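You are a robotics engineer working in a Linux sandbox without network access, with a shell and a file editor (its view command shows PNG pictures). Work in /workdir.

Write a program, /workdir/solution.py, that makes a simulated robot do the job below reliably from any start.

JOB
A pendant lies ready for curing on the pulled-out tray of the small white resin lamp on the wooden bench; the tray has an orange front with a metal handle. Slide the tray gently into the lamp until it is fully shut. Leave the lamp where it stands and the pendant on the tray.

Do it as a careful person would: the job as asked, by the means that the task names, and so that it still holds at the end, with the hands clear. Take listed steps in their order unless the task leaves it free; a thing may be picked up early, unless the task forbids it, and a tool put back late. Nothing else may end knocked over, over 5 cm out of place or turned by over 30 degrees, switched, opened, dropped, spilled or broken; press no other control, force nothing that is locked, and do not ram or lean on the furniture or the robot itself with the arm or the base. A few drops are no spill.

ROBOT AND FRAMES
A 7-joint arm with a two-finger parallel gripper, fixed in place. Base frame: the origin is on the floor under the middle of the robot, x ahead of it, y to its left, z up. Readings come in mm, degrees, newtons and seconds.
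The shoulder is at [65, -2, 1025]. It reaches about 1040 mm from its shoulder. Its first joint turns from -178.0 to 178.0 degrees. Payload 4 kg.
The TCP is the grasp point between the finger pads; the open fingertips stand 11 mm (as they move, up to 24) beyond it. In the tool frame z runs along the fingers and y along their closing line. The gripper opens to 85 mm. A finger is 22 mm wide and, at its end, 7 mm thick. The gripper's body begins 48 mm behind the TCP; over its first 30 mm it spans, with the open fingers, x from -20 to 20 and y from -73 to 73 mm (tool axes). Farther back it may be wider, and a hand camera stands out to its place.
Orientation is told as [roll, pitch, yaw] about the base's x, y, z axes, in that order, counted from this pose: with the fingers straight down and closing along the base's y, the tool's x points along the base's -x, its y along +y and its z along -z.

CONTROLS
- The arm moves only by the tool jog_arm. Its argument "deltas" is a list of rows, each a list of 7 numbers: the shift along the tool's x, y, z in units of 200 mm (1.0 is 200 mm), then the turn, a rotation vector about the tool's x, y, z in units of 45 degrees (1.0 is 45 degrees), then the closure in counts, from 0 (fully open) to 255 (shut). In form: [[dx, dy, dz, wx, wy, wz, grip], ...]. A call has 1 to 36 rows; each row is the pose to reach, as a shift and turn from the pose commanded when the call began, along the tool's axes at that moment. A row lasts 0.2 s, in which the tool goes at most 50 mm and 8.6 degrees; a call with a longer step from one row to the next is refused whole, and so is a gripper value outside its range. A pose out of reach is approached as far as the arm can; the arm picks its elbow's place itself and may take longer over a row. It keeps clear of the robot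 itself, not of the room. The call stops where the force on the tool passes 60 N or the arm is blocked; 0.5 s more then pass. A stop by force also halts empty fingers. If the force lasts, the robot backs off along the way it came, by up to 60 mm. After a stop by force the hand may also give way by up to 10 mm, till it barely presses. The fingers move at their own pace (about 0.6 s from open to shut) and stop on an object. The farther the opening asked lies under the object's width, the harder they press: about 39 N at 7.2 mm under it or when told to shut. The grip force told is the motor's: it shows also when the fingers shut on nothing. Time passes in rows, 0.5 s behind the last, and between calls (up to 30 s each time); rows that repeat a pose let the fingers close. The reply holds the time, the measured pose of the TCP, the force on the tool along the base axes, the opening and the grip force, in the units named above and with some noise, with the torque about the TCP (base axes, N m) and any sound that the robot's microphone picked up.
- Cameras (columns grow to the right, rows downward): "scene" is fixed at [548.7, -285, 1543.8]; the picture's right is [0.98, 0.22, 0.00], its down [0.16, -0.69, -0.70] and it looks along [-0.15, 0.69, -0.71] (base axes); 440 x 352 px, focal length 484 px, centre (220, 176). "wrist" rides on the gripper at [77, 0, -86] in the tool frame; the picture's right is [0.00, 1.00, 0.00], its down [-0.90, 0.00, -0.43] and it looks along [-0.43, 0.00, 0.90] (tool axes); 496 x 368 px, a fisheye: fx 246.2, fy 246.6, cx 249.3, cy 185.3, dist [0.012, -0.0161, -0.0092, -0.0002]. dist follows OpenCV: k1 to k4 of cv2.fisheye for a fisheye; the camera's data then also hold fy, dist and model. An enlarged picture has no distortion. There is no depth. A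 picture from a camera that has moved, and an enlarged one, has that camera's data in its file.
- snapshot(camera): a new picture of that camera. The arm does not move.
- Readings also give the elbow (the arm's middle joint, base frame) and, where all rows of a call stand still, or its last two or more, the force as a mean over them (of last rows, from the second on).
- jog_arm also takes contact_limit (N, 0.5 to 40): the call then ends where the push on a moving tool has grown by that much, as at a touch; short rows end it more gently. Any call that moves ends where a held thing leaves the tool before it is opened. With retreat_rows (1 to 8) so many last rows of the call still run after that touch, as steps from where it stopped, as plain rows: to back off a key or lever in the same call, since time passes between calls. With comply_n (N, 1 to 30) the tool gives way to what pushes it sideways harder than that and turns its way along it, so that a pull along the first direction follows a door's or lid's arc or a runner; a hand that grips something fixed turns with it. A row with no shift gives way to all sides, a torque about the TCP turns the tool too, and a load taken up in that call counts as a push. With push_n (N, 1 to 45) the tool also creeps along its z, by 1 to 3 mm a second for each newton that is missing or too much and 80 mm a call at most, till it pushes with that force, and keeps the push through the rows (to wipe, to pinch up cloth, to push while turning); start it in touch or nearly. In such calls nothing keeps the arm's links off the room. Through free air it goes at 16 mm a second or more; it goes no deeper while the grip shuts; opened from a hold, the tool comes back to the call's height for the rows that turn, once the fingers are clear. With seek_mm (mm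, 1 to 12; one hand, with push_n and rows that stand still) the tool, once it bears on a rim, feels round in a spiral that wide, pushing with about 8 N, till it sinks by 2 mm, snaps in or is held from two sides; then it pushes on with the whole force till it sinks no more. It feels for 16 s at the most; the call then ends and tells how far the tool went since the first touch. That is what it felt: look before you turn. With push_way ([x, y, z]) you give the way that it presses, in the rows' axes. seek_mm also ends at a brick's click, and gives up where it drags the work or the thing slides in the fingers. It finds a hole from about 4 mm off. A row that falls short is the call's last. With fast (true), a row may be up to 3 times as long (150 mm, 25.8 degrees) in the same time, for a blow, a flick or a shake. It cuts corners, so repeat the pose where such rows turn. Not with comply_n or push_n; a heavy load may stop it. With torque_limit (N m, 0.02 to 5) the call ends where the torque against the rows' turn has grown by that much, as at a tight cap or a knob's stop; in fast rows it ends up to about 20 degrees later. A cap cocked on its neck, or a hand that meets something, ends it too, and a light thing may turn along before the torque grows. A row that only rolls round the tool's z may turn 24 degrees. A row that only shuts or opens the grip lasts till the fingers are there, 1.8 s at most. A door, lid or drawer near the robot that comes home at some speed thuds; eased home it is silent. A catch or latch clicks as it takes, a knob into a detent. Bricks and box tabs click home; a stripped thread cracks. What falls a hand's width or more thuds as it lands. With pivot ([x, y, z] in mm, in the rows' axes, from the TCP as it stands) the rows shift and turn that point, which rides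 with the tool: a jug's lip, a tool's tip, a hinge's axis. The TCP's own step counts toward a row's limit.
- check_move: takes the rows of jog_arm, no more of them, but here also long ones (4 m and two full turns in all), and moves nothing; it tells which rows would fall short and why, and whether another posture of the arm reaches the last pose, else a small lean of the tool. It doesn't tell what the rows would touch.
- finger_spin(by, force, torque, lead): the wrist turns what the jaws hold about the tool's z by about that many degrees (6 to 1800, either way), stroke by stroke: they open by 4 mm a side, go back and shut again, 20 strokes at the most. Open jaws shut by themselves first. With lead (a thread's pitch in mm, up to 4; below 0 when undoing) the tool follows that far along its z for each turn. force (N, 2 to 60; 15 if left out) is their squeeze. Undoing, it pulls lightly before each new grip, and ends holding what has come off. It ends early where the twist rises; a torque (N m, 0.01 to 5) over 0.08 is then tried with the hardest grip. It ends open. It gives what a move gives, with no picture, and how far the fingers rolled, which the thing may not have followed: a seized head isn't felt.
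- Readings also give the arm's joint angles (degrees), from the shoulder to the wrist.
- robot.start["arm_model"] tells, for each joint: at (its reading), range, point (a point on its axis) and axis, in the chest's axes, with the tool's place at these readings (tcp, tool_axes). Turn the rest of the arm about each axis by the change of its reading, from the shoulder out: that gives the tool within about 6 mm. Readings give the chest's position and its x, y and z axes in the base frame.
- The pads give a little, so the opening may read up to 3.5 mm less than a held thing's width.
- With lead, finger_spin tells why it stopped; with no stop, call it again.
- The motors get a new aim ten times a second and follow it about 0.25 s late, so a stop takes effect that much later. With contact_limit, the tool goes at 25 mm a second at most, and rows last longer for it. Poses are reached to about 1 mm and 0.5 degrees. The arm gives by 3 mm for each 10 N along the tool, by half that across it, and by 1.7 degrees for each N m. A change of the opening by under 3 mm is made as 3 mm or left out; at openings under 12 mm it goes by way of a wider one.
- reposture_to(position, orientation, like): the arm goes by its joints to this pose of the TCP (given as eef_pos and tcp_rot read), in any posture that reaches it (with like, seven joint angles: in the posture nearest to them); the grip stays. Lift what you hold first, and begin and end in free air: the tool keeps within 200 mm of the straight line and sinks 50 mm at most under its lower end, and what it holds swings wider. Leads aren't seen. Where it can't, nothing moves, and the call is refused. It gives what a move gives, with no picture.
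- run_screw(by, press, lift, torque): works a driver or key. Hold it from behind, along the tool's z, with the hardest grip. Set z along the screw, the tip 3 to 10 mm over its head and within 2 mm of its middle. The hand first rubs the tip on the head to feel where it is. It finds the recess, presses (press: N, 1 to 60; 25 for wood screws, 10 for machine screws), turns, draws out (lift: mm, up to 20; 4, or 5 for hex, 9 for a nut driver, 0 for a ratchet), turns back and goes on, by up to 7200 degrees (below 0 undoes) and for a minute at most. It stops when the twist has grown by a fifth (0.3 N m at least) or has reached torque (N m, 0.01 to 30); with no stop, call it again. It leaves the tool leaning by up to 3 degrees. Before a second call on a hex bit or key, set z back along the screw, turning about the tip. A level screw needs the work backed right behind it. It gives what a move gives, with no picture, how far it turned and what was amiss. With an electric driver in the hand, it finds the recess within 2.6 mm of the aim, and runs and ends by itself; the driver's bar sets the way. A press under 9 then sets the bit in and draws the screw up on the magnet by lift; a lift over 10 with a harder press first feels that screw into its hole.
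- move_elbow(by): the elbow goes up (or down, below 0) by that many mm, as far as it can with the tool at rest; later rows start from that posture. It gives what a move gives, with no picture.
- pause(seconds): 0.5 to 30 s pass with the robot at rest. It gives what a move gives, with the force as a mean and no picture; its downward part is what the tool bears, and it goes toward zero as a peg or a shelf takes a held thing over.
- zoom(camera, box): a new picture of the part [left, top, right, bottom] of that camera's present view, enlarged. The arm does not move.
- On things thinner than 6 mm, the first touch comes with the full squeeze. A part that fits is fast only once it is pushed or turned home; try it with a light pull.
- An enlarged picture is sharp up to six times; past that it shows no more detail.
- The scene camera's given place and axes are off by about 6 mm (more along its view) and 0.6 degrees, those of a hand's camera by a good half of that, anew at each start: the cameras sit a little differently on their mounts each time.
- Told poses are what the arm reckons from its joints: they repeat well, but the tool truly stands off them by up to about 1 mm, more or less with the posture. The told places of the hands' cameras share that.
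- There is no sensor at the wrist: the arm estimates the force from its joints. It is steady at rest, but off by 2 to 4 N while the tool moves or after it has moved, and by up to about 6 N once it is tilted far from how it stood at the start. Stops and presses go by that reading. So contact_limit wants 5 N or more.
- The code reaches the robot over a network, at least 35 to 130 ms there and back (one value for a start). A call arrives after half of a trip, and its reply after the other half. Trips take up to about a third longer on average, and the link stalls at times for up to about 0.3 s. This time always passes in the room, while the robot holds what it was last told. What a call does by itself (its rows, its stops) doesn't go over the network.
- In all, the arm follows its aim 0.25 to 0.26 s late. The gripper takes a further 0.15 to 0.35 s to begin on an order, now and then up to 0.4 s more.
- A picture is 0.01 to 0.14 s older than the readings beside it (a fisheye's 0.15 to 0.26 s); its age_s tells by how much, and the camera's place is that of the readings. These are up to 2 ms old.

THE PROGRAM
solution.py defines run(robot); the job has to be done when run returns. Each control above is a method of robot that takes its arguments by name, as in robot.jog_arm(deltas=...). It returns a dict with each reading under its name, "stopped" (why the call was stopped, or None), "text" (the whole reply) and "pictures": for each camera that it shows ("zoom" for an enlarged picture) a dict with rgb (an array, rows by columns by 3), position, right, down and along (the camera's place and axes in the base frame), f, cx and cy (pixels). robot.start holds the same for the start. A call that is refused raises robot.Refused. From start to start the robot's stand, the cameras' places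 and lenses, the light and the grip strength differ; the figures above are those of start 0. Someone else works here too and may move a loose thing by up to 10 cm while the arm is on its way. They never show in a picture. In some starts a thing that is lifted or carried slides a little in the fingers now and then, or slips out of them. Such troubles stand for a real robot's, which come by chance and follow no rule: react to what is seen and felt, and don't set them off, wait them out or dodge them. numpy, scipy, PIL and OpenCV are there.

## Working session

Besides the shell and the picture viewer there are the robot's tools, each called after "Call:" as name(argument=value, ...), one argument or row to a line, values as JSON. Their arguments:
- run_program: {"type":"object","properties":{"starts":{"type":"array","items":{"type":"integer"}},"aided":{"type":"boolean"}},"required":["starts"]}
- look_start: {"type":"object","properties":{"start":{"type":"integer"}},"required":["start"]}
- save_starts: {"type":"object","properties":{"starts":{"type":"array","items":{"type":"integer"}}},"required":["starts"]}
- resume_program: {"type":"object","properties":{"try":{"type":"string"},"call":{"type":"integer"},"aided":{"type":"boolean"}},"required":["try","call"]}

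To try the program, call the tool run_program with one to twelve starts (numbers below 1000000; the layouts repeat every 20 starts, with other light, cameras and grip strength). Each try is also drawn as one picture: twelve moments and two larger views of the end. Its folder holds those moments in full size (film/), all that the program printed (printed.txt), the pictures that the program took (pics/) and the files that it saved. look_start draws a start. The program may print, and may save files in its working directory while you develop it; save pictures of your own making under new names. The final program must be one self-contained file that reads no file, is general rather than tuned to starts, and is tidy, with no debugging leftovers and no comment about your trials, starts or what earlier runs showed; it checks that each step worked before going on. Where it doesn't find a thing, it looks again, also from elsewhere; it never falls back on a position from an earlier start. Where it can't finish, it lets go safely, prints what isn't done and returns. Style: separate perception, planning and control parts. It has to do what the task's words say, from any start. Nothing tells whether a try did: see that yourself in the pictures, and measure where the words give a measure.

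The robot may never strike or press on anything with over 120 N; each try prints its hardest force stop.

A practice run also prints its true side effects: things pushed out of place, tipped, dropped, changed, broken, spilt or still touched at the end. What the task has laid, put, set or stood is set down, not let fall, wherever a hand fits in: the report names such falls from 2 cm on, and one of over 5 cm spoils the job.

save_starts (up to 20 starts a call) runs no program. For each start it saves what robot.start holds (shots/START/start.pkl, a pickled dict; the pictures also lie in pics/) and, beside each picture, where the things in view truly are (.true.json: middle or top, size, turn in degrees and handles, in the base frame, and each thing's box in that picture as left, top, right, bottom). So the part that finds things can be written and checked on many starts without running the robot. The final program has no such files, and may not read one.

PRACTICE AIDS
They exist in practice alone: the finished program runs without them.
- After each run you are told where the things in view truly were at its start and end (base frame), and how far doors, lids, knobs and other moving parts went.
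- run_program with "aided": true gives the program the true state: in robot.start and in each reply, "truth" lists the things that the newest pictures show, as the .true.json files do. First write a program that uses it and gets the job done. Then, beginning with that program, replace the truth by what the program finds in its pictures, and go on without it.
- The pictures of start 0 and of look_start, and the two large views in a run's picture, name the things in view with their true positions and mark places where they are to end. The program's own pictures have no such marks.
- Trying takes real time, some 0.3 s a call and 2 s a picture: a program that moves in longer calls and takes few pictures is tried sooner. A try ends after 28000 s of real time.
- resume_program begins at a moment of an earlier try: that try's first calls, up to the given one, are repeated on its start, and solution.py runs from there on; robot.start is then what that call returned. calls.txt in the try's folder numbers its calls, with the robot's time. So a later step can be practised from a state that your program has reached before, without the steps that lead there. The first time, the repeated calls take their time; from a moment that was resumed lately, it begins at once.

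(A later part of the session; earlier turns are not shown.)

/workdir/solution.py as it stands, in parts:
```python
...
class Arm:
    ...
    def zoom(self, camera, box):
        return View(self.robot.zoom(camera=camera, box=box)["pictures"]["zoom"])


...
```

Call:
run_program(
  starts=[104,208,310,412,515,616,705,807,914,1019,1101,1222],
)

```text
start 104: the program ran to its end; ended at 64 s after 38 calls; force stops 0; side effects: none; picture: runs/018_start104/film.png
truly, at the start (base frame, mm): resin lamp drawer middle [639.0, 238.0, 901.0], slid to 135.0 (shut 0.0, open 135.0); jewellery polisher lid middle [401.0, -231.0, 1056.0], turned to -0.0 degrees (shut 0.0, open 105.0); jewellery polisher start button middle [298.0, -199.0, 987.0], slid to -0.0 (shut 0.0, open 3.0); resin pendant middle [561.0, 52.0, 883.0], turned -45.0 degrees; polisher bowl middle [401.0, -236.0, 1015.0], turned -135.0 degrees; jewellery polisher felt disc middle [404.0, -234.0, 988.0], turned to -0.0 degrees (shut 0.0, open 360.0); resin lamp start button middle [687.0, 106.0, 982.0], slid to -0.0 (shut 0.0, open 3.0); jewellery polisher middle [390.0, -220.0, 966.0], turned -135.0 degrees; resin pendant middle [657.0, 225.0, 897.0], turned -45.0 degrees; resin lamp middle [761.0, 116.0, 927.0], turned -135.0 degrees
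truly, at the end (base frame, mm): resin lamp drawer middle [735.0, 142.0, 901.0], slid to 0.0 (shut 0.0, open 135.0); resin lamp start button middle [687.0, 106.0, 982.0], slid to -0.0 (shut 0.0, open 3.0); resin lamp middle [761.0, 116.0, 927.0], turned -135.0 degrees; resin pendant middle [753.0, 129.0, 897.0], turned -45.0 degrees; resin pendant middle [561.0, 52.0, 883.0], turned -45.0 degrees; top left findings chest drawer middle [712.0, 118.0, 743.0], slid to 0.0 (shut 0.0, open 325.0); resin lamp plug middle [912.0, -34.0, 955.0], turned -135.0 degrees; polishing cloth middle [669.0, -141.0, 881.0], its own corners [[568.0, -137.0, 881.0], [663.0, -237.0, 881.0], [766.0, -145.0, 881.0], [671.0, -46.0, 881.0]], 100% lying open
truly, parts that move: resin lamp drawer slides from 0 (shut) to 135 (open) mm: 135 at the start, -0 to 135 on the way, 0 at the end; jewellery polisher lid turns from 0 (shut) to 105 (open) degrees: -0 at the start, -0 to -0 on the way, -0 at the end; jewellery polisher start button slides from 0 (shut) to 3 (open) mm: -0 at the start, -0 to -0 on the way, -0 at the end; jewellery polisher felt disc turns from 0 (shut) to 360 (open) degrees: -0 at the start, -0 to -0 on the way, -0 at the end; resin lamp start button slides from 0 (shut) to 3 (open) mm: -0 at the start, -0 to -0 on the way, -0 at the end; top left findings chest drawer slides from 0 (shut) to 325 (open) mm: 0 at the start, 0 to 0 on the way, 0 at the end; second left findings chest drawer slides from 0 (shut) to 325 (open) mm: 0 at the start, 0 to 0 on the way, 0 at the end
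The tray is shut; the lamp is seen within 1 mm of where it stood.

start 208: the program ran to its end; ended at 63 s after 38 calls; force stops 0; side effects: none; picture: runs/018_start208/film.png
truly, at the start (base frame, mm): resin lamp drawer middle [604.0, 202.0, 901.0], slid to 135.0 (shut 0.0, open 135.0); resin lamp start button middle [651.0, 70.0, 982.0], slid to -0.0 (shut 0.0, open 3.0); resin pendant middle [526.0, 17.0, 883.0], turned -45.0 degrees; resin pendant middle [622.0, 189.0, 897.0], turned -45.0 degrees; resin lamp middle [725.0, 81.0, 927.0], turned -135.0 degrees; top left findings chest drawer middle [677.0, 82.0, 743.0], slid to 0.0 (shut 0.0, open 325.0); polisher bowl middle [366.0, -272.0, 1015.0], turned -135.0 degrees; polishing cloth middle [634.0, -176.0, 881.0], its own corners [[533.0, -172.0, 881.0], [628.0, -272.0, 881.0], [731.0, -181.0, 881.0], [635.0, -81.0, 881.0]], 100% lying open; jewellery polisher felt disc middle [369.0, -269.0, 988.0], turned to -0.0 degrees (shut 0.0, open 360.0); jewellery polisher middle [354.0, -255.0, 966.0], turned -135.0 degrees
truly, at the end (base frame, mm): resin lamp drawer middle [699.0, 107.0, 901.0], slid to 0.0 (shut 0.0, open 135.0); resin lamp start button middle [651.0, 70.0, 982.0], slid to -0.0 (shut 0.0, open 3.0); resin lamp middle [725.0, 81.0, 927.0], turned -135.0 degrees; resin pendant middle [526.0, 17.0, 883.0], turned -45.0 degrees; top left findings chest drawer middle [677.0, 82.0, 743.0], slid to 0.0 (shut 0.0, open 325.0); resin lamp plug middle [876.0, -70.0, 955.0], turned -135.0 degrees; polishing cloth middle [634.0, -176.0, 881.0], its own corners [[533.0, -172.0, 881.0], [628.0, -272.0, 881.0], [731.0, -181.0, 881.0], [635.0, -81.0, 881.0]], 100% lying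 open
truly, parts that move: resin lamp drawer slides from 0 (shut) to 135 (open) mm: 135 at the start, -0 to 135 on the way, 0 at the end; resin lamp start button slides from 0 (shut) to 3 (open) mm: -0 at the start, -0 to -0 on the way, -0 at the end; top left findings chest drawer slides from 0 (shut) to 325 (open) mm: 0 at the start, 0 to 0 on the way, 0 at the end; jewellery polisher felt disc turns from 0 (shut) to 360 (open) degrees: -0 at the start, -0 to -0 on the way, -0 at the end; second left findings chest drawer slides from 0 (shut) to 325 (open) mm: 0 at the start, 0 to 0 on the way, 0 at the end
The tray is shut; the lamp is seen within 1 mm of where it stood.

start 310: the program ran to its end; ended at 72 s after 38 calls; force stops 0; side effects: none; picture: runs/018_start310/film.png
truly, at the start (base frame, mm): resin lamp drawer middle [639.0, 238.0, 901.0], slid to 135.0 (shut 0.0, open 135.0); resin pendant middle [561.0, 52.0, 883.0], turned -45.0 degrees; jewellery polisher lid middle [401.0, -231.0, 1056.0], turned to -0.0 degrees (shut 0.0, open 105.0); polisher bowl middle [401.0, -236.0, 1015.0], turned -135.0 degrees; jewellery polisher felt disc middle [404.0, -234.0, 988.0], turned to -0.0 degrees (shut 0.0, open 360.0); resin lamp start button middle [687.0, 106.0, 982.0], slid to -0.0 (shut 0.0, open 3.0); jewellery polisher start button middle [298.0, -199.0, 987.0], slid to -0.0 (shut 0.0, open 3.0); jewellery polisher middle [390.0, -220.0, 966.0], turned -135.0 degrees; polishing cloth middle [669.0, -141.0, 881.0], its own corners [[568.0, -137.0, 881.0], [663.0, -237.0, 881.0], [766.0, -145.0, 881.0], [671.0, -46.0, 881.0]], 100% lying open; resin pendant middle [657.0, 225.0, 897.0], turned -45.0 degrees; resin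 lamp middle [761.0, 116.0, 927.0], turned -135.0 degrees; jewellery polisher cord middle [515.0, -338.0, 892.0]; top right findings chest drawer middle [413.0, -182.0, 743.0], slid to 0.0 (shut 0.0, open 325.0); jewellery polisher plug middle [558.0, -388.0, 955.0], turned -135.0 degrees; bangle middle [177.0, -262.0, 883.0], turned -45.0 degrees
truly, at the end (base frame, mm): resin lamp drawer middle [735.0, 142.0, 901.0], slid to 0.0 (shut 0.0, open 135.0); resin lamp start button middle [687.0, 106.0, 982.0], slid to -0.0 (shut 0.0, open 3.0); resin lamp middle [761.0, 116.0, 927.0], turned -135.0 degrees; resin pendant middle [561.0, 52.0, 883.0], turned -45.0 degrees; top left findings chest drawer middle [712.0, 118.0, 743.0], slid to 0.0 (shut 0.0, open 325.0); resin lamp plug middle [912.0, -34.0, 955.0], turned -135.0 degrees; polishing cloth middle [669.0, -141.0, 881.0], its own corners [[568.0, -137.0, 881.0], [663.0, -237.0, 881.0], [766.0, -145.0, 881.0], [671.0, -46.0, 881.0]], 100% lying open
truly, parts that move: resin lamp drawer slides from 0 (shut) to 135 (open) mm: 135 at the start, -0 to 135 on the way, 0 at the end; jewellery polisher lid turns from 0 (shut) to 105 (open) degrees: -0 at the start, -0 to -0 on the way, -0 at the end; jewellery polisher felt disc turns from 0 (shut) to 360 (open) degrees: -0 at the start, -0 to -0 on the way, -0 at the end; resin lamp start button slides from 0 (shut) to 3 (open) mm: -0 at the start, -0 to -0 on the way, -0 at the end; jewellery polisher start button slides from 0 (shut) to 3 (open) mm: -0 at the start, -0 to -0 on the way, -0 at the end; top right findings chest drawer slides from 0 (shut) to 325 (open) mm: 0 at the start, 0 to 0 on the way, 0 at the end; top left findings chest drawer slides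 from 0 (shut) to 325 (open) mm: 0 at the start, 0 to 0 on the way, 0 at the end; second left findings chest drawer slides from 0 (shut) to 325 (open) mm: 0 at the start, 0 to 0 on the way, 0 at the end
The tray is shut; the lamp is seen within 1 mm of where it stood.

start 412: the program ran to its end; ended at 74 s after 38 calls; force stops 0; side effects: none; picture: runs/018_start412/film.png
truly, at the start (base frame, mm): resin lamp drawer middle [569.0, 167.0, 901.0], slid to 135.0 (shut 0.0, open 135.0); resin lamp start button middle [616.0, 35.0, 982.0], slid to -0.0 (shut 0.0, open 3.0); resin pendant middle [490.0, -19.0, 883.0], turned -45.0 degrees; jewellery polisher lid middle [331.0, -302.0, 1056.0], turned to -0.0 degrees (shut 0.0, open 105.0); resin lamp middle [690.0, 46.0, 927.0], turned -135.0 degrees; polisher bowl middle [331.0, -307.0, 1015.0], turned -135.0 degrees; jewellery polisher felt disc middle [333.0, -305.0, 988.0], turned to -0.0 degrees (shut 0.0, open 360.0); polishing cloth middle [598.0, -211.0, 881.0], its own corners [[498.0, -208.0, 881.0], [593.0, -308.0, 881.0], [695.0, -216.0, 881.0], [600.0, -116.0, 881.0]], 100% lying open; resin pendant middle [586.0, 154.0, 897.0], turned -45.0 degrees; jewellery polisher middle [319.0, -290.0, 966.0], turned -135.0 degrees; jewellery polisher start button middle [227.0, -269.0, 987.0], slid to -0.0 (shut 0.0, open 3.0); resin lamp cord middle [799.0, -56.0, 892.0]; resin lamp plug middle [841.0, -105.0, 955.0], turned -135.0 degrees; top left findings chest drawer middle [641.0, 47.0, 743.0], slid to 0.0 (shut 0.0, open 325.0); jewellery polisher cord middle [444.0, -408.0, 892.0]; top right findings chest drawer middle [342.0, -252.0, 743.0], slid to 0.0 (shut 0.0, open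 325.0)
truly, at the end (base frame, mm): resin lamp drawer middle [664.0, 72.0, 901.0], slid to 0.0 (shut 0.0, open 135.0); resin lamp start button middle [616.0, 35.0, 982.0], slid to -0.0 (shut 0.0, open 3.0); resin lamp middle [690.0, 45.0, 927.0], turned -135.0 degrees; resin pendant middle [682.0, 59.0, 897.0], turned -45.0 degrees; resin pendant middle [490.0, -19.0, 883.0], turned -45.0 degrees; top left findings chest drawer middle [641.0, 47.0, 743.0], slid to 0.0 (shut 0.0, open 325.0); resin lamp plug middle [841.0, -105.0, 955.0], turned -135.0 degrees; polishing cloth middle [598.0, -211.0, 881.0], its own corners [[498.0, -208.0, 881.0], [593.0, -308.0, 881.0], [695.0, -216.0, 881.0], [600.0, -116.0, 881.0]], 100% lying open
truly, parts that move: resin lamp drawer slides from 0 (shut) to 135 (open) mm: 135 at the start, -0 to 135 on the way, 0 at the end; resin lamp start button slides from 0 (shut) to 3 (open) mm: -0 at the start, -0 to -0 on the way, -0 at the end; jewellery polisher lid turns from 0 (shut) to 105 (open) degrees: -0 at the start, -0 to -0 on the way, -0 at the end; jewellery polisher felt disc turns from 0 (shut) to 360 (open) degrees: -0 at the start, -0 to -0 on the way, -0 at the end; jewellery polisher start button slides from 0 (shut) to 3 (open) mm: -0 at the start, -0 to -0 on the way, -0 at the end; top left findings chest drawer slides from 0 (shut) to 325 (open) mm: 0 at the start, 0 to 0 on the way, 0 at the end; top right findings chest drawer slides from 0 (shut) to 325 (open) mm: 0 at the start, 0 to 0 on the way, 0 at the end; second left findings chest drawer slides from 0 (shut) to 325 (open) mm: 0 at the start, 0 to 0 on the way, 0 at the end
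The tray is shut; the lamp is seen within 1 mm of where it stood.

start 515: the program ran to its end; ended at 59 s after 38 calls; force stops 0; side effects: none; picture: runs/018_start515/film.png
truly, at the start (base frame, mm): resin lamp drawer middle [639.0, 238.0, 901.0], slid to 135.0 (shut 0.0, open 135.0)
truly, at the end (base frame, mm): resin lamp drawer middle [735.0, 142.0, 901.0], slid to 0.0 (shut 0.0, open 135.0); resin lamp start button middle [687.0, 106.0, 982.0], slid to -0.0 (shut 0.0, open 3.0); resin lamp middle [761.0, 116.0, 927.0], turned -135.0 degrees; resin pendant middle [561.0, 52.0, 883.0], turned -45.0 degrees; top left findings chest drawer middle [712.0, 118.0, 743.0], slid to 0.0 (shut 0.0, open 325.0); resin lamp plug middle [912.0, -34.0, 955.0], turned -135.0 degrees; polishing cloth middle [669.0, -141.0, 881.0], its own corners [[568.0, -137.0, 881.0], [663.0, -237.0, 881.0], [766.0, -145.0, 881.0], [671.0, -46.0, 881.0]], 100% lying open
truly, parts that move: resin lamp drawer slides from 0 (shut) to 135 (open) mm: 135 at the start, -0 to 135 on the way, 0 at the end; resin lamp start button slides from 0 (shut) to 3 (open) mm: -0 at the start, -0 to -0 on the way, -0 at the end; jewellery polisher lid turns from 0 (shut) to 105 (open) degrees: -0 at the start, -0 to -0 on the way, -0 at the end; jewellery polisher felt disc turns from 0 (shut) to 360 (open) degrees: -0 at the start, -0 to -0 on the way, -0 at the end; jewellery polisher start button slides from 0 (shut) to 3 (open) mm: -0 at the start, -0 to -0 on the way, -0 at the end; top left findings chest drawer slides from 0 (shut) to 325 (open) mm: 0 at the start, 0 to 0 on the way, 0 at the end; second left findings chest drawer slides from 0 (shut) to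 325 (open) mm: 0 at the start, 0 to 0 on the way, 0 at the end
The tray is shut; the lamp is seen within 1 mm of where it stood.

start 616: the program ran to its end; ended at 58 s after 38 calls; force stops 0; side effects: none; picture: runs/018_start616/film.png
truly, at the start (base frame, mm): resin lamp drawer middle [604.0, 202.0, 901.0], slid to 135.0 (shut 0.0, open 135.0); resin pendant middle [622.0, 189.0, 897.0], turned -45.0 degrees; resin lamp start button middle [651.0, 70.0, 982.0], slid to -0.0 (shut 0.0, open 3.0); resin pendant middle [526.0, 17.0, 883.0], turned -45.0 degrees; resin lamp middle [725.0, 81.0, 927.0], turned -135.0 degrees
truly, at the end (base frame, mm): resin lamp drawer middle [699.0, 107.0, 901.0], slid to 0.0 (shut 0.0, open 135.0); resin lamp start button middle [651.0, 70.0, 982.0], slid to -0.0 (shut 0.0, open 3.0); resin lamp middle [725.0, 81.0, 927.0], turned -135.0 degrees; resin pendant middle [526.0, 17.0, 883.0], turned -45.0 degrees; top left findings chest drawer middle [677.0, 82.0, 743.0], slid to 0.0 (shut 0.0, open 325.0); resin lamp plug middle [876.0, -70.0, 955.0], turned -135.0 degrees; polishing cloth middle [634.0, -176.0, 881.0], its own corners [[533.0, -172.0, 881.0], [628.0, -272.0, 881.0], [731.0, -181.0, 881.0], [635.0, -81.0, 881.0]], 100% lying open
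truly, parts that move: resin lamp drawer slides from 0 (shut) to 135 (open) mm: 135 at the start, -0 to 135 on the way, 0 at the end; resin lamp start button slides from 0 (shut) to 3 (open) mm: -0 at the start, -0 to -0 on the way, -0 at the end; top left findings chest drawer slides from 0 (shut) to 325 (open) mm: 0 at the start, 0 to 0 on the way, 0 at the end; second left findings chest drawer slides from 0 (shut) to 325 (open) mm: 0 at the start, 0 to 0 on the way, 0 at the end
The tray is shut; the lamp is seen within 1 mm of where it stood.

start 705: the program ran to its end; ended at 59 s after 38 calls; force stops 0; side effects: none; picture: runs/018_start705/film.png
truly, at the start (base frame, mm): resin lamp drawer middle [604.0, 202.0, 901.0], slid to 135.0 (shut 0.0, open 135.0); resin pendant middle [622.0, 189.0, 897.0], turned -45.0 degrees; resin lamp start button middle [651.0, 70.0, 982.0], slid to -0.0 (shut 0.0, open 3.0); resin pendant middle [526.0, 17.0, 883.0], turned -45.0 degrees; resin lamp middle [725.0, 81.0, 927.0], turned -135.0 degrees
truly, at the end (base frame, mm): resin lamp drawer middle [699.0, 107.0, 901.0], slid to 0.0 (shut 0.0, open 135.0); resin lamp start button middle [651.0, 70.0, 982.0], slid to -0.0 (shut 0.0, open 3.0); resin lamp middle [725.0, 81.0, 927.0], turned -135.0 degrees; resin pendant middle [526.0, 17.0, 883.0], turned -45.0 degrees; top left findings chest drawer middle [677.0, 82.0, 743.0], slid to 0.0 (shut 0.0, open 325.0); resin lamp plug middle [876.0, -70.0, 955.0], turned -135.0 degrees; polishing cloth middle [634.0, -176.0, 881.0], its own corners [[533.0, -172.0, 881.0], [628.0, -272.0, 881.0], [731.0, -181.0, 881.0], [635.0, -81.0, 881.0]], 100% lying open
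truly, parts that move: resin lamp drawer slides from 0 (shut) to 135 (open) mm: 135 at the start, -0 to 135 on the way, 0 at the end; resin lamp start button slides from 0 (shut) to 3 (open) mm: -0 at the start, -0 to -0 on the way, -0 at the end; top left findings chest drawer slides from 0 (shut) to 325 (open) mm: 0 at the start, 0 to 0 on the way, 0 at the end; second left findings chest drawer slides from 0 (shut) to 325 (open) mm: 0 at the start, 0 to 0 on the way, 0 at the end
The tray is shut; the lamp is seen within 1 mm of where it stood.

start 807: the program ran to its end; ended at 62 s after 38 calls; force stops 0; side effects: none; picture: runs/018_start807/film.png
truly, at the start (base frame, mm): resin lamp drawer middle [639.0, 238.0, 901.0], slid to 135.0 (shut 0.0, open 135.0); resin pendant middle [561.0, 52.0, 883.0], turned -45.0 degrees; resin lamp start button middle [687.0, 106.0, 982.0], slid to -0.0 (shut 0.0, open 3.0); jewellery polisher lid middle [401.0, -231.0, 1056.0], turned to -0.0 degrees (shut 0.0, open 105.0); polisher bowl middle [401.0, -236.0, 1015.0], turned -135.0 degrees; jewellery polisher felt disc middle [404.0, -234.0, 988.0], turned to -0.0 degrees (shut 0.0, open 360.0); jewellery polisher start button middle [298.0, -199.0, 987.0], slid to -0.0 (shut 0.0, open 3.0); jewellery polisher middle [390.0, -220.0, 966.0], turned -135.0 degrees; resin pendant middle [657.0, 225.0, 897.0], turned -45.0 degrees; resin lamp middle [761.0, 116.0, 927.0], turned -135.0 degrees; polishing cloth middle [669.0, -141.0, 881.0], its own corners [[568.0, -137.0, 881.0], [663.0, -237.0, 881.0], [766.0, -145.0, 881.0], [671.0, -46.0, 881.0]], 100% lying open; top right findings chest drawer middle [413.0, -182.0, 743.0], slid to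 0.0 (shut 0.0, open 325.0); jewellery polisher cord middle [515.0, -338.0, 892.0]
truly, at the end (base frame, mm): resin lamp drawer middle [735.0, 142.0, 901.0], slid to 0.0 (shut 0.0, open 135.0); resin lamp start button middle [687.0, 106.0, 982.0], slid to -0.0 (shut 0.0, open 3.0); resin lamp middle [761.0, 116.0, 927.0], turned -135.0 degrees; resin pendant middle [753.0, 129.0, 897.0], turned -45.0 degrees; resin pendant middle [561.0, 52.0, 883.0], turned -45.0 degrees; top left findings chest drawer middle [712.0, 118.0, 743.0], slid to 0.0 (shut 0.0, open 325.0); resin lamp plug middle [912.0, -34.0, 955.0], turned -135.0 degrees; polishing cloth middle [669.0, -141.0, 881.0], its own corners [[568.0, -137.0, 881.0], [663.0, -237.0, 881.0], [766.0, -145.0, 881.0], [671.0, -46.0, 881.0]], 100% lying open
truly, parts that move: resin lamp drawer slides from 0 (shut) to 135 (open) mm: 135 at the start, -0 to 135 on the way, 0 at the end; resin lamp start button slides from 0 (shut) to 3 (open) mm: -0 at the start, -0 to -0 on the way, -0 at the end; jewellery polisher lid turns from 0 (shut) to 105 (open) degrees: -0 at the start, -0 to -0 on the way, -0 at the end; jewellery polisher felt disc turns from 0 (shut) to 360 (open) degrees: -0 at the start, -0 to -0 on the way, -0 at the end; jewellery polisher start button slides from 0 (shut) to 3 (open) mm: -0 at the start, -0 to -0 on the way, -0 at the end; top right findings chest drawer slides from 0 (shut) to 325 (open) mm: 0 at the start, 0 to 0 on the way, 0 at the end; top left findings chest drawer slides from 0 (shut) to 325 (open) mm: 0 at the start, 0 to 0 on the way, 0 at the end; second left findings chest drawer slides from 0 (shut) to 325 (open) mm: 0 at the start, 0 to 0 on the way, 0 at the end
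The tray is shut; the lamp is seen within 1 mm of where it stood.

start 914: the program ran to its end; ended at 59 s after 38 calls; force stops 0; side effects: none; picture: runs/018_start914/film.png
truly, at the start (base frame, mm): resin lamp drawer middle [604.0, 202.0, 901.0], slid to 135.0 (shut 0.0, open 135.0); resin pendant middle [526.0, 17.0, 883.0], turned -45.0 degrees; resin lamp start button middle [651.0, 70.0, 982.0], slid to -0.0 (shut 0.0, open 3.0); resin pendant middle [622.0, 189.0, 897.0], turned -45.0 degrees; jewellery polisher start button middle [262.0, -234.0, 987.0], slid to -0.0 (shut 0.0, open 3.0); jewellery polisher lid middle [366.0, -267.0, 1056.0], turned to -0.0 degrees (shut 0.0, open 105.0)
truly, at the end (base frame, mm): resin lamp drawer middle [699.0, 107.0, 901.0], slid to 0.0 (shut 0.0, open 135.0); resin lamp start button middle [651.0, 70.0, 982.0], slid to -0.0 (shut 0.0, open 3.0); resin lamp middle [726.0, 81.0, 927.0], turned -135.0 degrees; resin pendant middle [526.0, 17.0, 883.0], turned -45.0 degrees; top left findings chest drawer middle [677.0, 82.0, 743.0], slid to 0.0 (shut 0.0, open 325.0); resin lamp plug middle [876.0, -70.0, 955.0], turned -135.0 degrees; polishing cloth middle [634.0, -176.0, 881.0], its own corners [[533.0, -172.0, 881.0], [628.0, -272.0, 881.0], [731.0, -181.0, 881.0], [635.0, -81.0, 881.0]], 100% lying open
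truly, parts that move: resin lamp drawer slides from 0 (shut) to 135 (open) mm: 135 at the start, -0 to 135 on the way, 0 at the end; resin lamp start button slides from 0 (shut) to 3 (open) mm: -0 at the start, -0 to -0 on the way, -0 at the end; jewellery polisher start button slides from 0 (shut) to 3 (open) mm: -0 at the start, -0 to -0 on the way, -0 at the end; jewellery polisher lid turns from 0 (shut) to 105 (open) degrees: -0 at the start, -0 to -0 on the way, -0 at the end; top left findings chest drawer slides from 0 (shut) to 325 (open) mm: 0 at the start, 0 to 0 on the way, 0 at the end; second left findings chest drawer slides from 0 (shut) to 325 (open) mm: 0 at the start, 0 to 0 on the way, 0 at the end
The tray is shut; the lamp is seen within 1 mm of where it stood.

start 1019: the program ran to its end; ended at 60 s after 38 calls; force stops 0; side effects: none; picture: runs/018_start1019/film.png
truly, at the start (base frame, mm): resin lamp drawer middle [604.0, 202.0, 901.0], slid to 135.0 (shut 0.0, open 135.0); resin lamp start button middle [651.0, 70.0, 982.0], slid to -0.0 (shut 0.0, open 3.0); resin pendant middle [622.0, 189.0, 897.0], turned -45.0 degrees; resin pendant middle [526.0, 17.0, 883.0], turned -45.0 degrees; resin lamp middle [725.0, 81.0, 927.0], turned -135.0 degrees
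truly, at the end (base frame, mm): resin lamp drawer middle [699.0, 107.0, 901.0], slid to 0.0 (shut 0.0, open 135.0); resin lamp start button middle [651.0, 70.0, 982.0], slid to -0.0 (shut 0.0, open 3.0); resin lamp middle [725.0, 81.0, 927.0], turned -135.0 degrees; resin pendant middle [717.0, 94.0, 897.0], turned -45.0 degrees; resin pendant middle [526.0, 17.0, 883.0], turned -45.0 degrees; resin lamp cord middle [835.0, -21.0, 892.0]; top left findings chest drawer middle [677.0, 82.0, 743.0], slid to 0.0 (shut 0.0, open 325.0); resin lamp plug middle [876.0, -70.0, 955.0], turned -135.0 degrees; polishing cloth middle [634.0, -176.0, 881.0], its own corners [[533.0, -172.0, 881.0], [628.0, -272.0, 881.0], [731.0, -181.0, 881.0], [635.0, -81.0, 881.0]], 100% lying open
truly, parts that move: resin lamp drawer slides from 0 (shut) to 135 (open) mm: 135 at the start, -0 to 135 on the way, 0 at the end; resin lamp start button slides from 0 (shut) to 3 (open) mm: -0 at the start, -0 to -0 on the way, -0 at the end; top left findings chest drawer slides from 0 (shut) to 325 (open) mm: 0 at the start, 0 to 0 on the way, 0 at the end; second left findings chest drawer slides from 0 (shut) to 325 (open) mm: 0 at the start, 0 to 0 on the way, 0 at the end
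The tray is shut; the lamp is seen within 1 mm of where it stood.

start 1101: the program ran to its end; ended at 72 s after 38 calls; force stops 0; side effects: none; picture: runs/018_start1101/film.png
truly, at the start (base frame, mm): resin lamp drawer middle [639.0, 238.0, 901.0], slid to 135.0 (shut 0.0, open 135.0); jewellery polisher lid middle [401.0, -231.0, 1056.0], turned to -0.0 degrees (shut 0.0, open 105.0); polisher bowl middle [401.0, -236.0, 1015.0], turned -135.0 degrees; jewellery polisher felt disc middle [404.0, -234.0, 988.0], turned to -0.0 degrees (shut 0.0, open 360.0); jewellery polisher start button middle [298.0, -199.0, 987.0], slid to -0.0 (shut 0.0, open 3.0); jewellery polisher middle [390.0, -220.0, 966.0], turned -135.0 degrees; resin pendant middle [561.0, 52.0, 883.0], turned -45.0 degrees; resin lamp start button middle [687.0, 106.0, 982.0], slid to -0.0 (shut 0.0, open 3.0); polishing cloth middle [669.0, -141.0, 881.0], its own corners [[568.0, -137.0, 881.0], [663.0, -237.0, 881.0], [766.0, -145.0, 881.0], [671.0, -46.0, 881.0]], 100% lying open; jewellery polisher cord middle [515.0, -338.0, 892.0]; resin lamp middle [761.0, 116.0, 927.0], turned -135.0 degrees; jewellery polisher plug middle [558.0, -388.0, 955.0], turned -135.0 degrees; resin pendant middle [657.0, 225.0, 897.0], turned -45.0 degrees; bangle middle [177.0, -262.0, 883.0], turned -45.0 degrees; bangle middle [241.0, -325.0, 883.0], turned -45.0 degrees
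truly, at the end (base frame, mm): resin lamp drawer middle [735.0, 142.0, 901.0], slid to 0.0 (shut 0.0, open 135.0); resin lamp start button middle [687.0, 106.0, 982.0], slid to -0.0 (shut 0.0, open 3.0); resin lamp middle [761.0, 116.0, 927.0], turned -135.0 degrees; resin pendant middle [561.0, 52.0, 883.0], turned -45.0 degrees; top left findings chest drawer middle [712.0, 118.0, 743.0], slid to 0.0 (shut 0.0, open 325.0); resin lamp plug middle [912.0, -34.0, 955.0], turned -135.0 degrees; polishing cloth middle [669.0, -141.0, 881.0], its own corners [[568.0, -137.0, 881.0], [663.0, -237.0, 881.0], [766.0, -145.0, 881.0], [671.0, -46.0, 881.0]], 100% lying open
truly, parts that move: resin lamp drawer slides from 0 (shut) to 135 (open) mm: 135 at the start, -0 to 135 on the way, 0 at the end; jewellery polisher lid turns from 0 (shut) to 105 (open) degrees: -0 at the start, -0 to -0 on the way, -0 at the end; jewellery polisher felt disc turns from 0 (shut) to 360 (open) degrees: -0 at the start, -0 to -0 on the way, -0 at the end; jewellery polisher start button slides from 0 (shut) to 3 (open) mm: -0 at the start, -0 to -0 on the way, -0 at the end; resin lamp start button slides from 0 (shut) to 3 (open) mm: -0 at the start, -0 to -0 on the way, -0 at the end; top left findings chest drawer slides from 0 (shut) to 325 (open) mm: 0 at the start, 0 to 0 on the way, 0 at the end; second left findings chest drawer slides from 0 (shut) to 325 (open) mm: 0 at the start, 0 to 0 on the way, 0 at the end
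The tray is shut; the lamp is seen within 1 mm of where it stood.

start 1222: the program ran to its end; ended at 63 s after 39 calls; force stops 0; side effects: none; picture: runs/018_start1222/film.png
truly, at the start (base frame, mm): resin lamp drawer middle [604.0, 202.0, 901.0], slid to 135.0 (shut 0.0, open 135.0); resin lamp start button middle [651.0, 70.0, 982.0], slid to -0.0 (shut 0.0, open 3.0); resin pendant middle [622.0, 189.0, 897.0], turned -45.0 degrees; resin pendant middle [526.0, 17.0, 883.0], turned -45.0 degrees; resin lamp middle [725.0, 81.0, 927.0], turned -135.0 degrees
truly, at the end (base frame, mm): resin lamp drawer middle [699.0, 107.0, 901.0], slid to 0.0 (shut 0.0, open 135.0); resin lamp start button middle [651.0, 70.0, 982.0], slid to -0.0 (shut 0.0, open 3.0); resin lamp middle [726.0, 81.0, 927.0], turned -135.0 degrees; resin pendant middle [526.0, 17.0, 883.0], turned -45.0 degrees; top left findings chest drawer middle [677.0, 82.0, 743.0], slid to 0.0 (shut 0.0, open 325.0); resin lamp plug middle [876.0, -70.0, 955.0], turned -135.0 degrees; polishing cloth middle [634.0, -176.0, 881.0], its own corners [[533.0, -172.0, 881.0], [628.0, -272.0, 881.0], [731.0, -181.0, 881.0], [635.0, -81.0, 881.0]], 100% lying open
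truly, parts that move: resin lamp drawer slides from 0 (shut) to 135 (open) mm: 135 at the start, -0 to 135 on the way, 0 at the end; resin lamp start button slides from 0 (shut) to 3 (open) mm: -0 at the start, -0 to -0 on the way, -0 at the end; top left findings chest drawer slides from 0 (shut) to 325 (open) mm: 0 at the start, 0 to 0 on the way, 0 at the end; second left findings chest drawer slides from 0 (shut) to 325 (open) mm: 0 at the start, 0 to 0 on the way, 0 at the end
The tray is shut; the lamp is seen within 2 mm of where it stood.
```

```bash
cd /workdir && python3 - <<'EOF'
import glob
from PIL import Image, ImageDraw
rs=sorted(glob.glob('runs/018_*')); W,H=380,290
S=Image.new('RGB',(4*W,3*H))
for i,r in enumerate(rs):
    im=Image.open(sorted(glob.glob(r+'/pics/*zoom.png'))[-1]).convert('RGB'); im.thumbnail((W,H)); ImageDraw.Draw(im).text((4,4),r[9:],fill=(0,0,255)); S.paste(im,(i%4*W,i//4*H))
S.save('dev/final_sheet.png')
EOF
cmp solution.py runs/018_start104/solution.py && echo same; grep -il thud runs/018_*/*.txt
```

```text
same
```

View /workdir/dev/final_sheet.png

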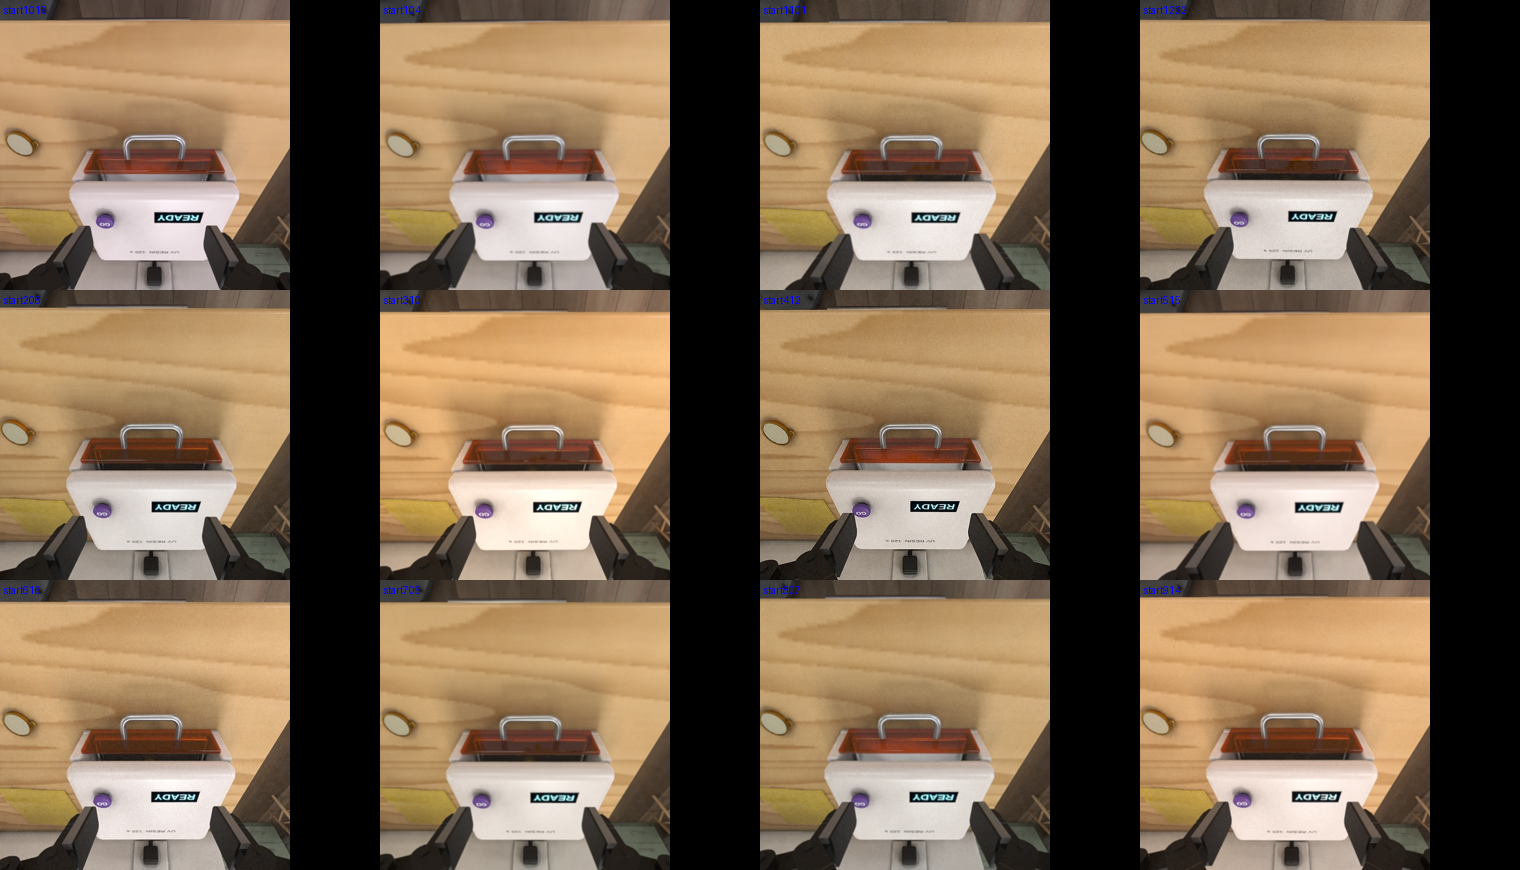

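View /workdir/runs/018_start412/film.png

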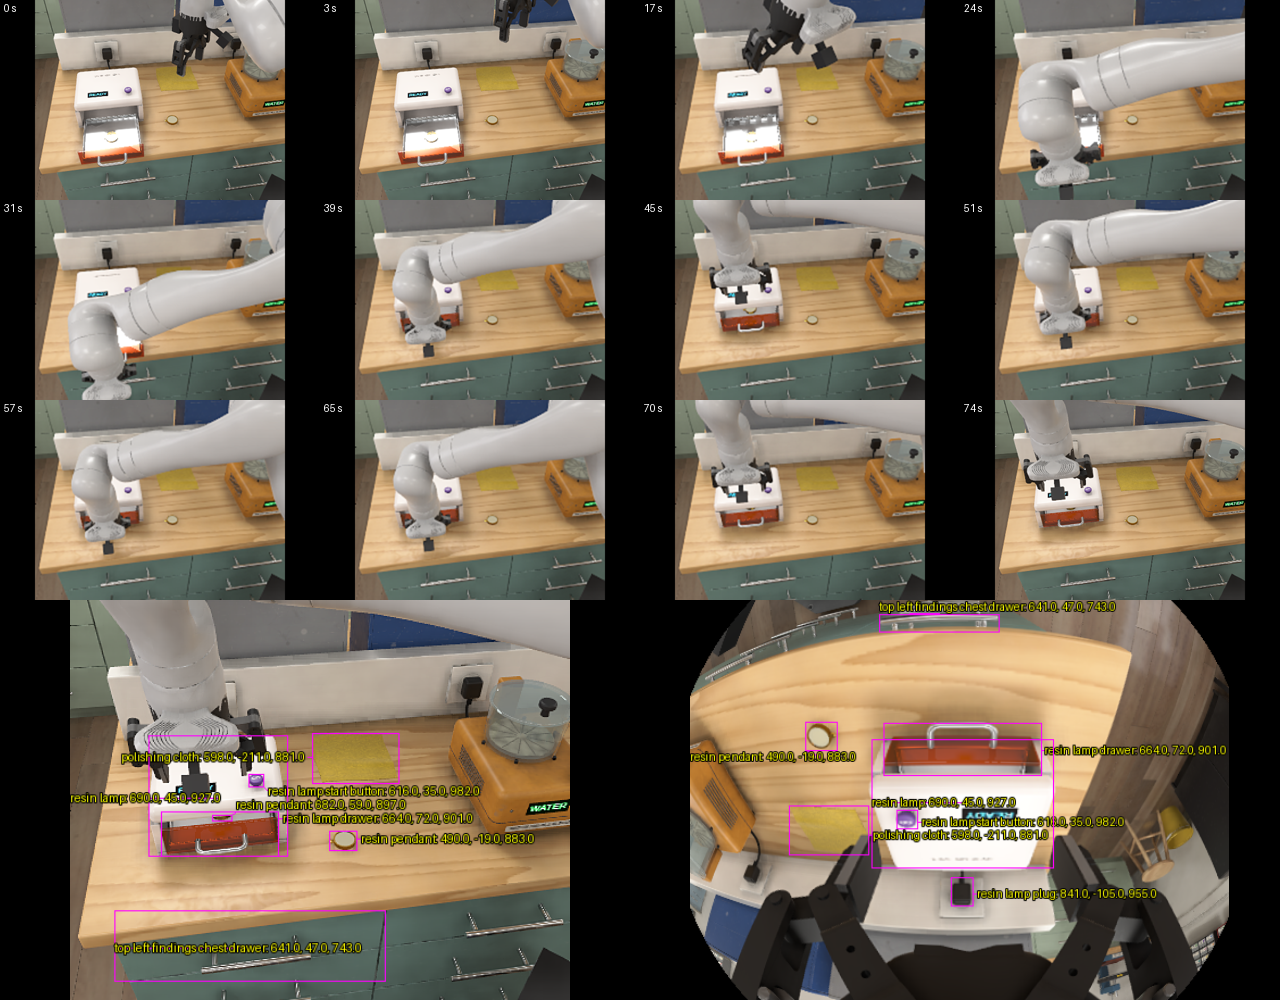

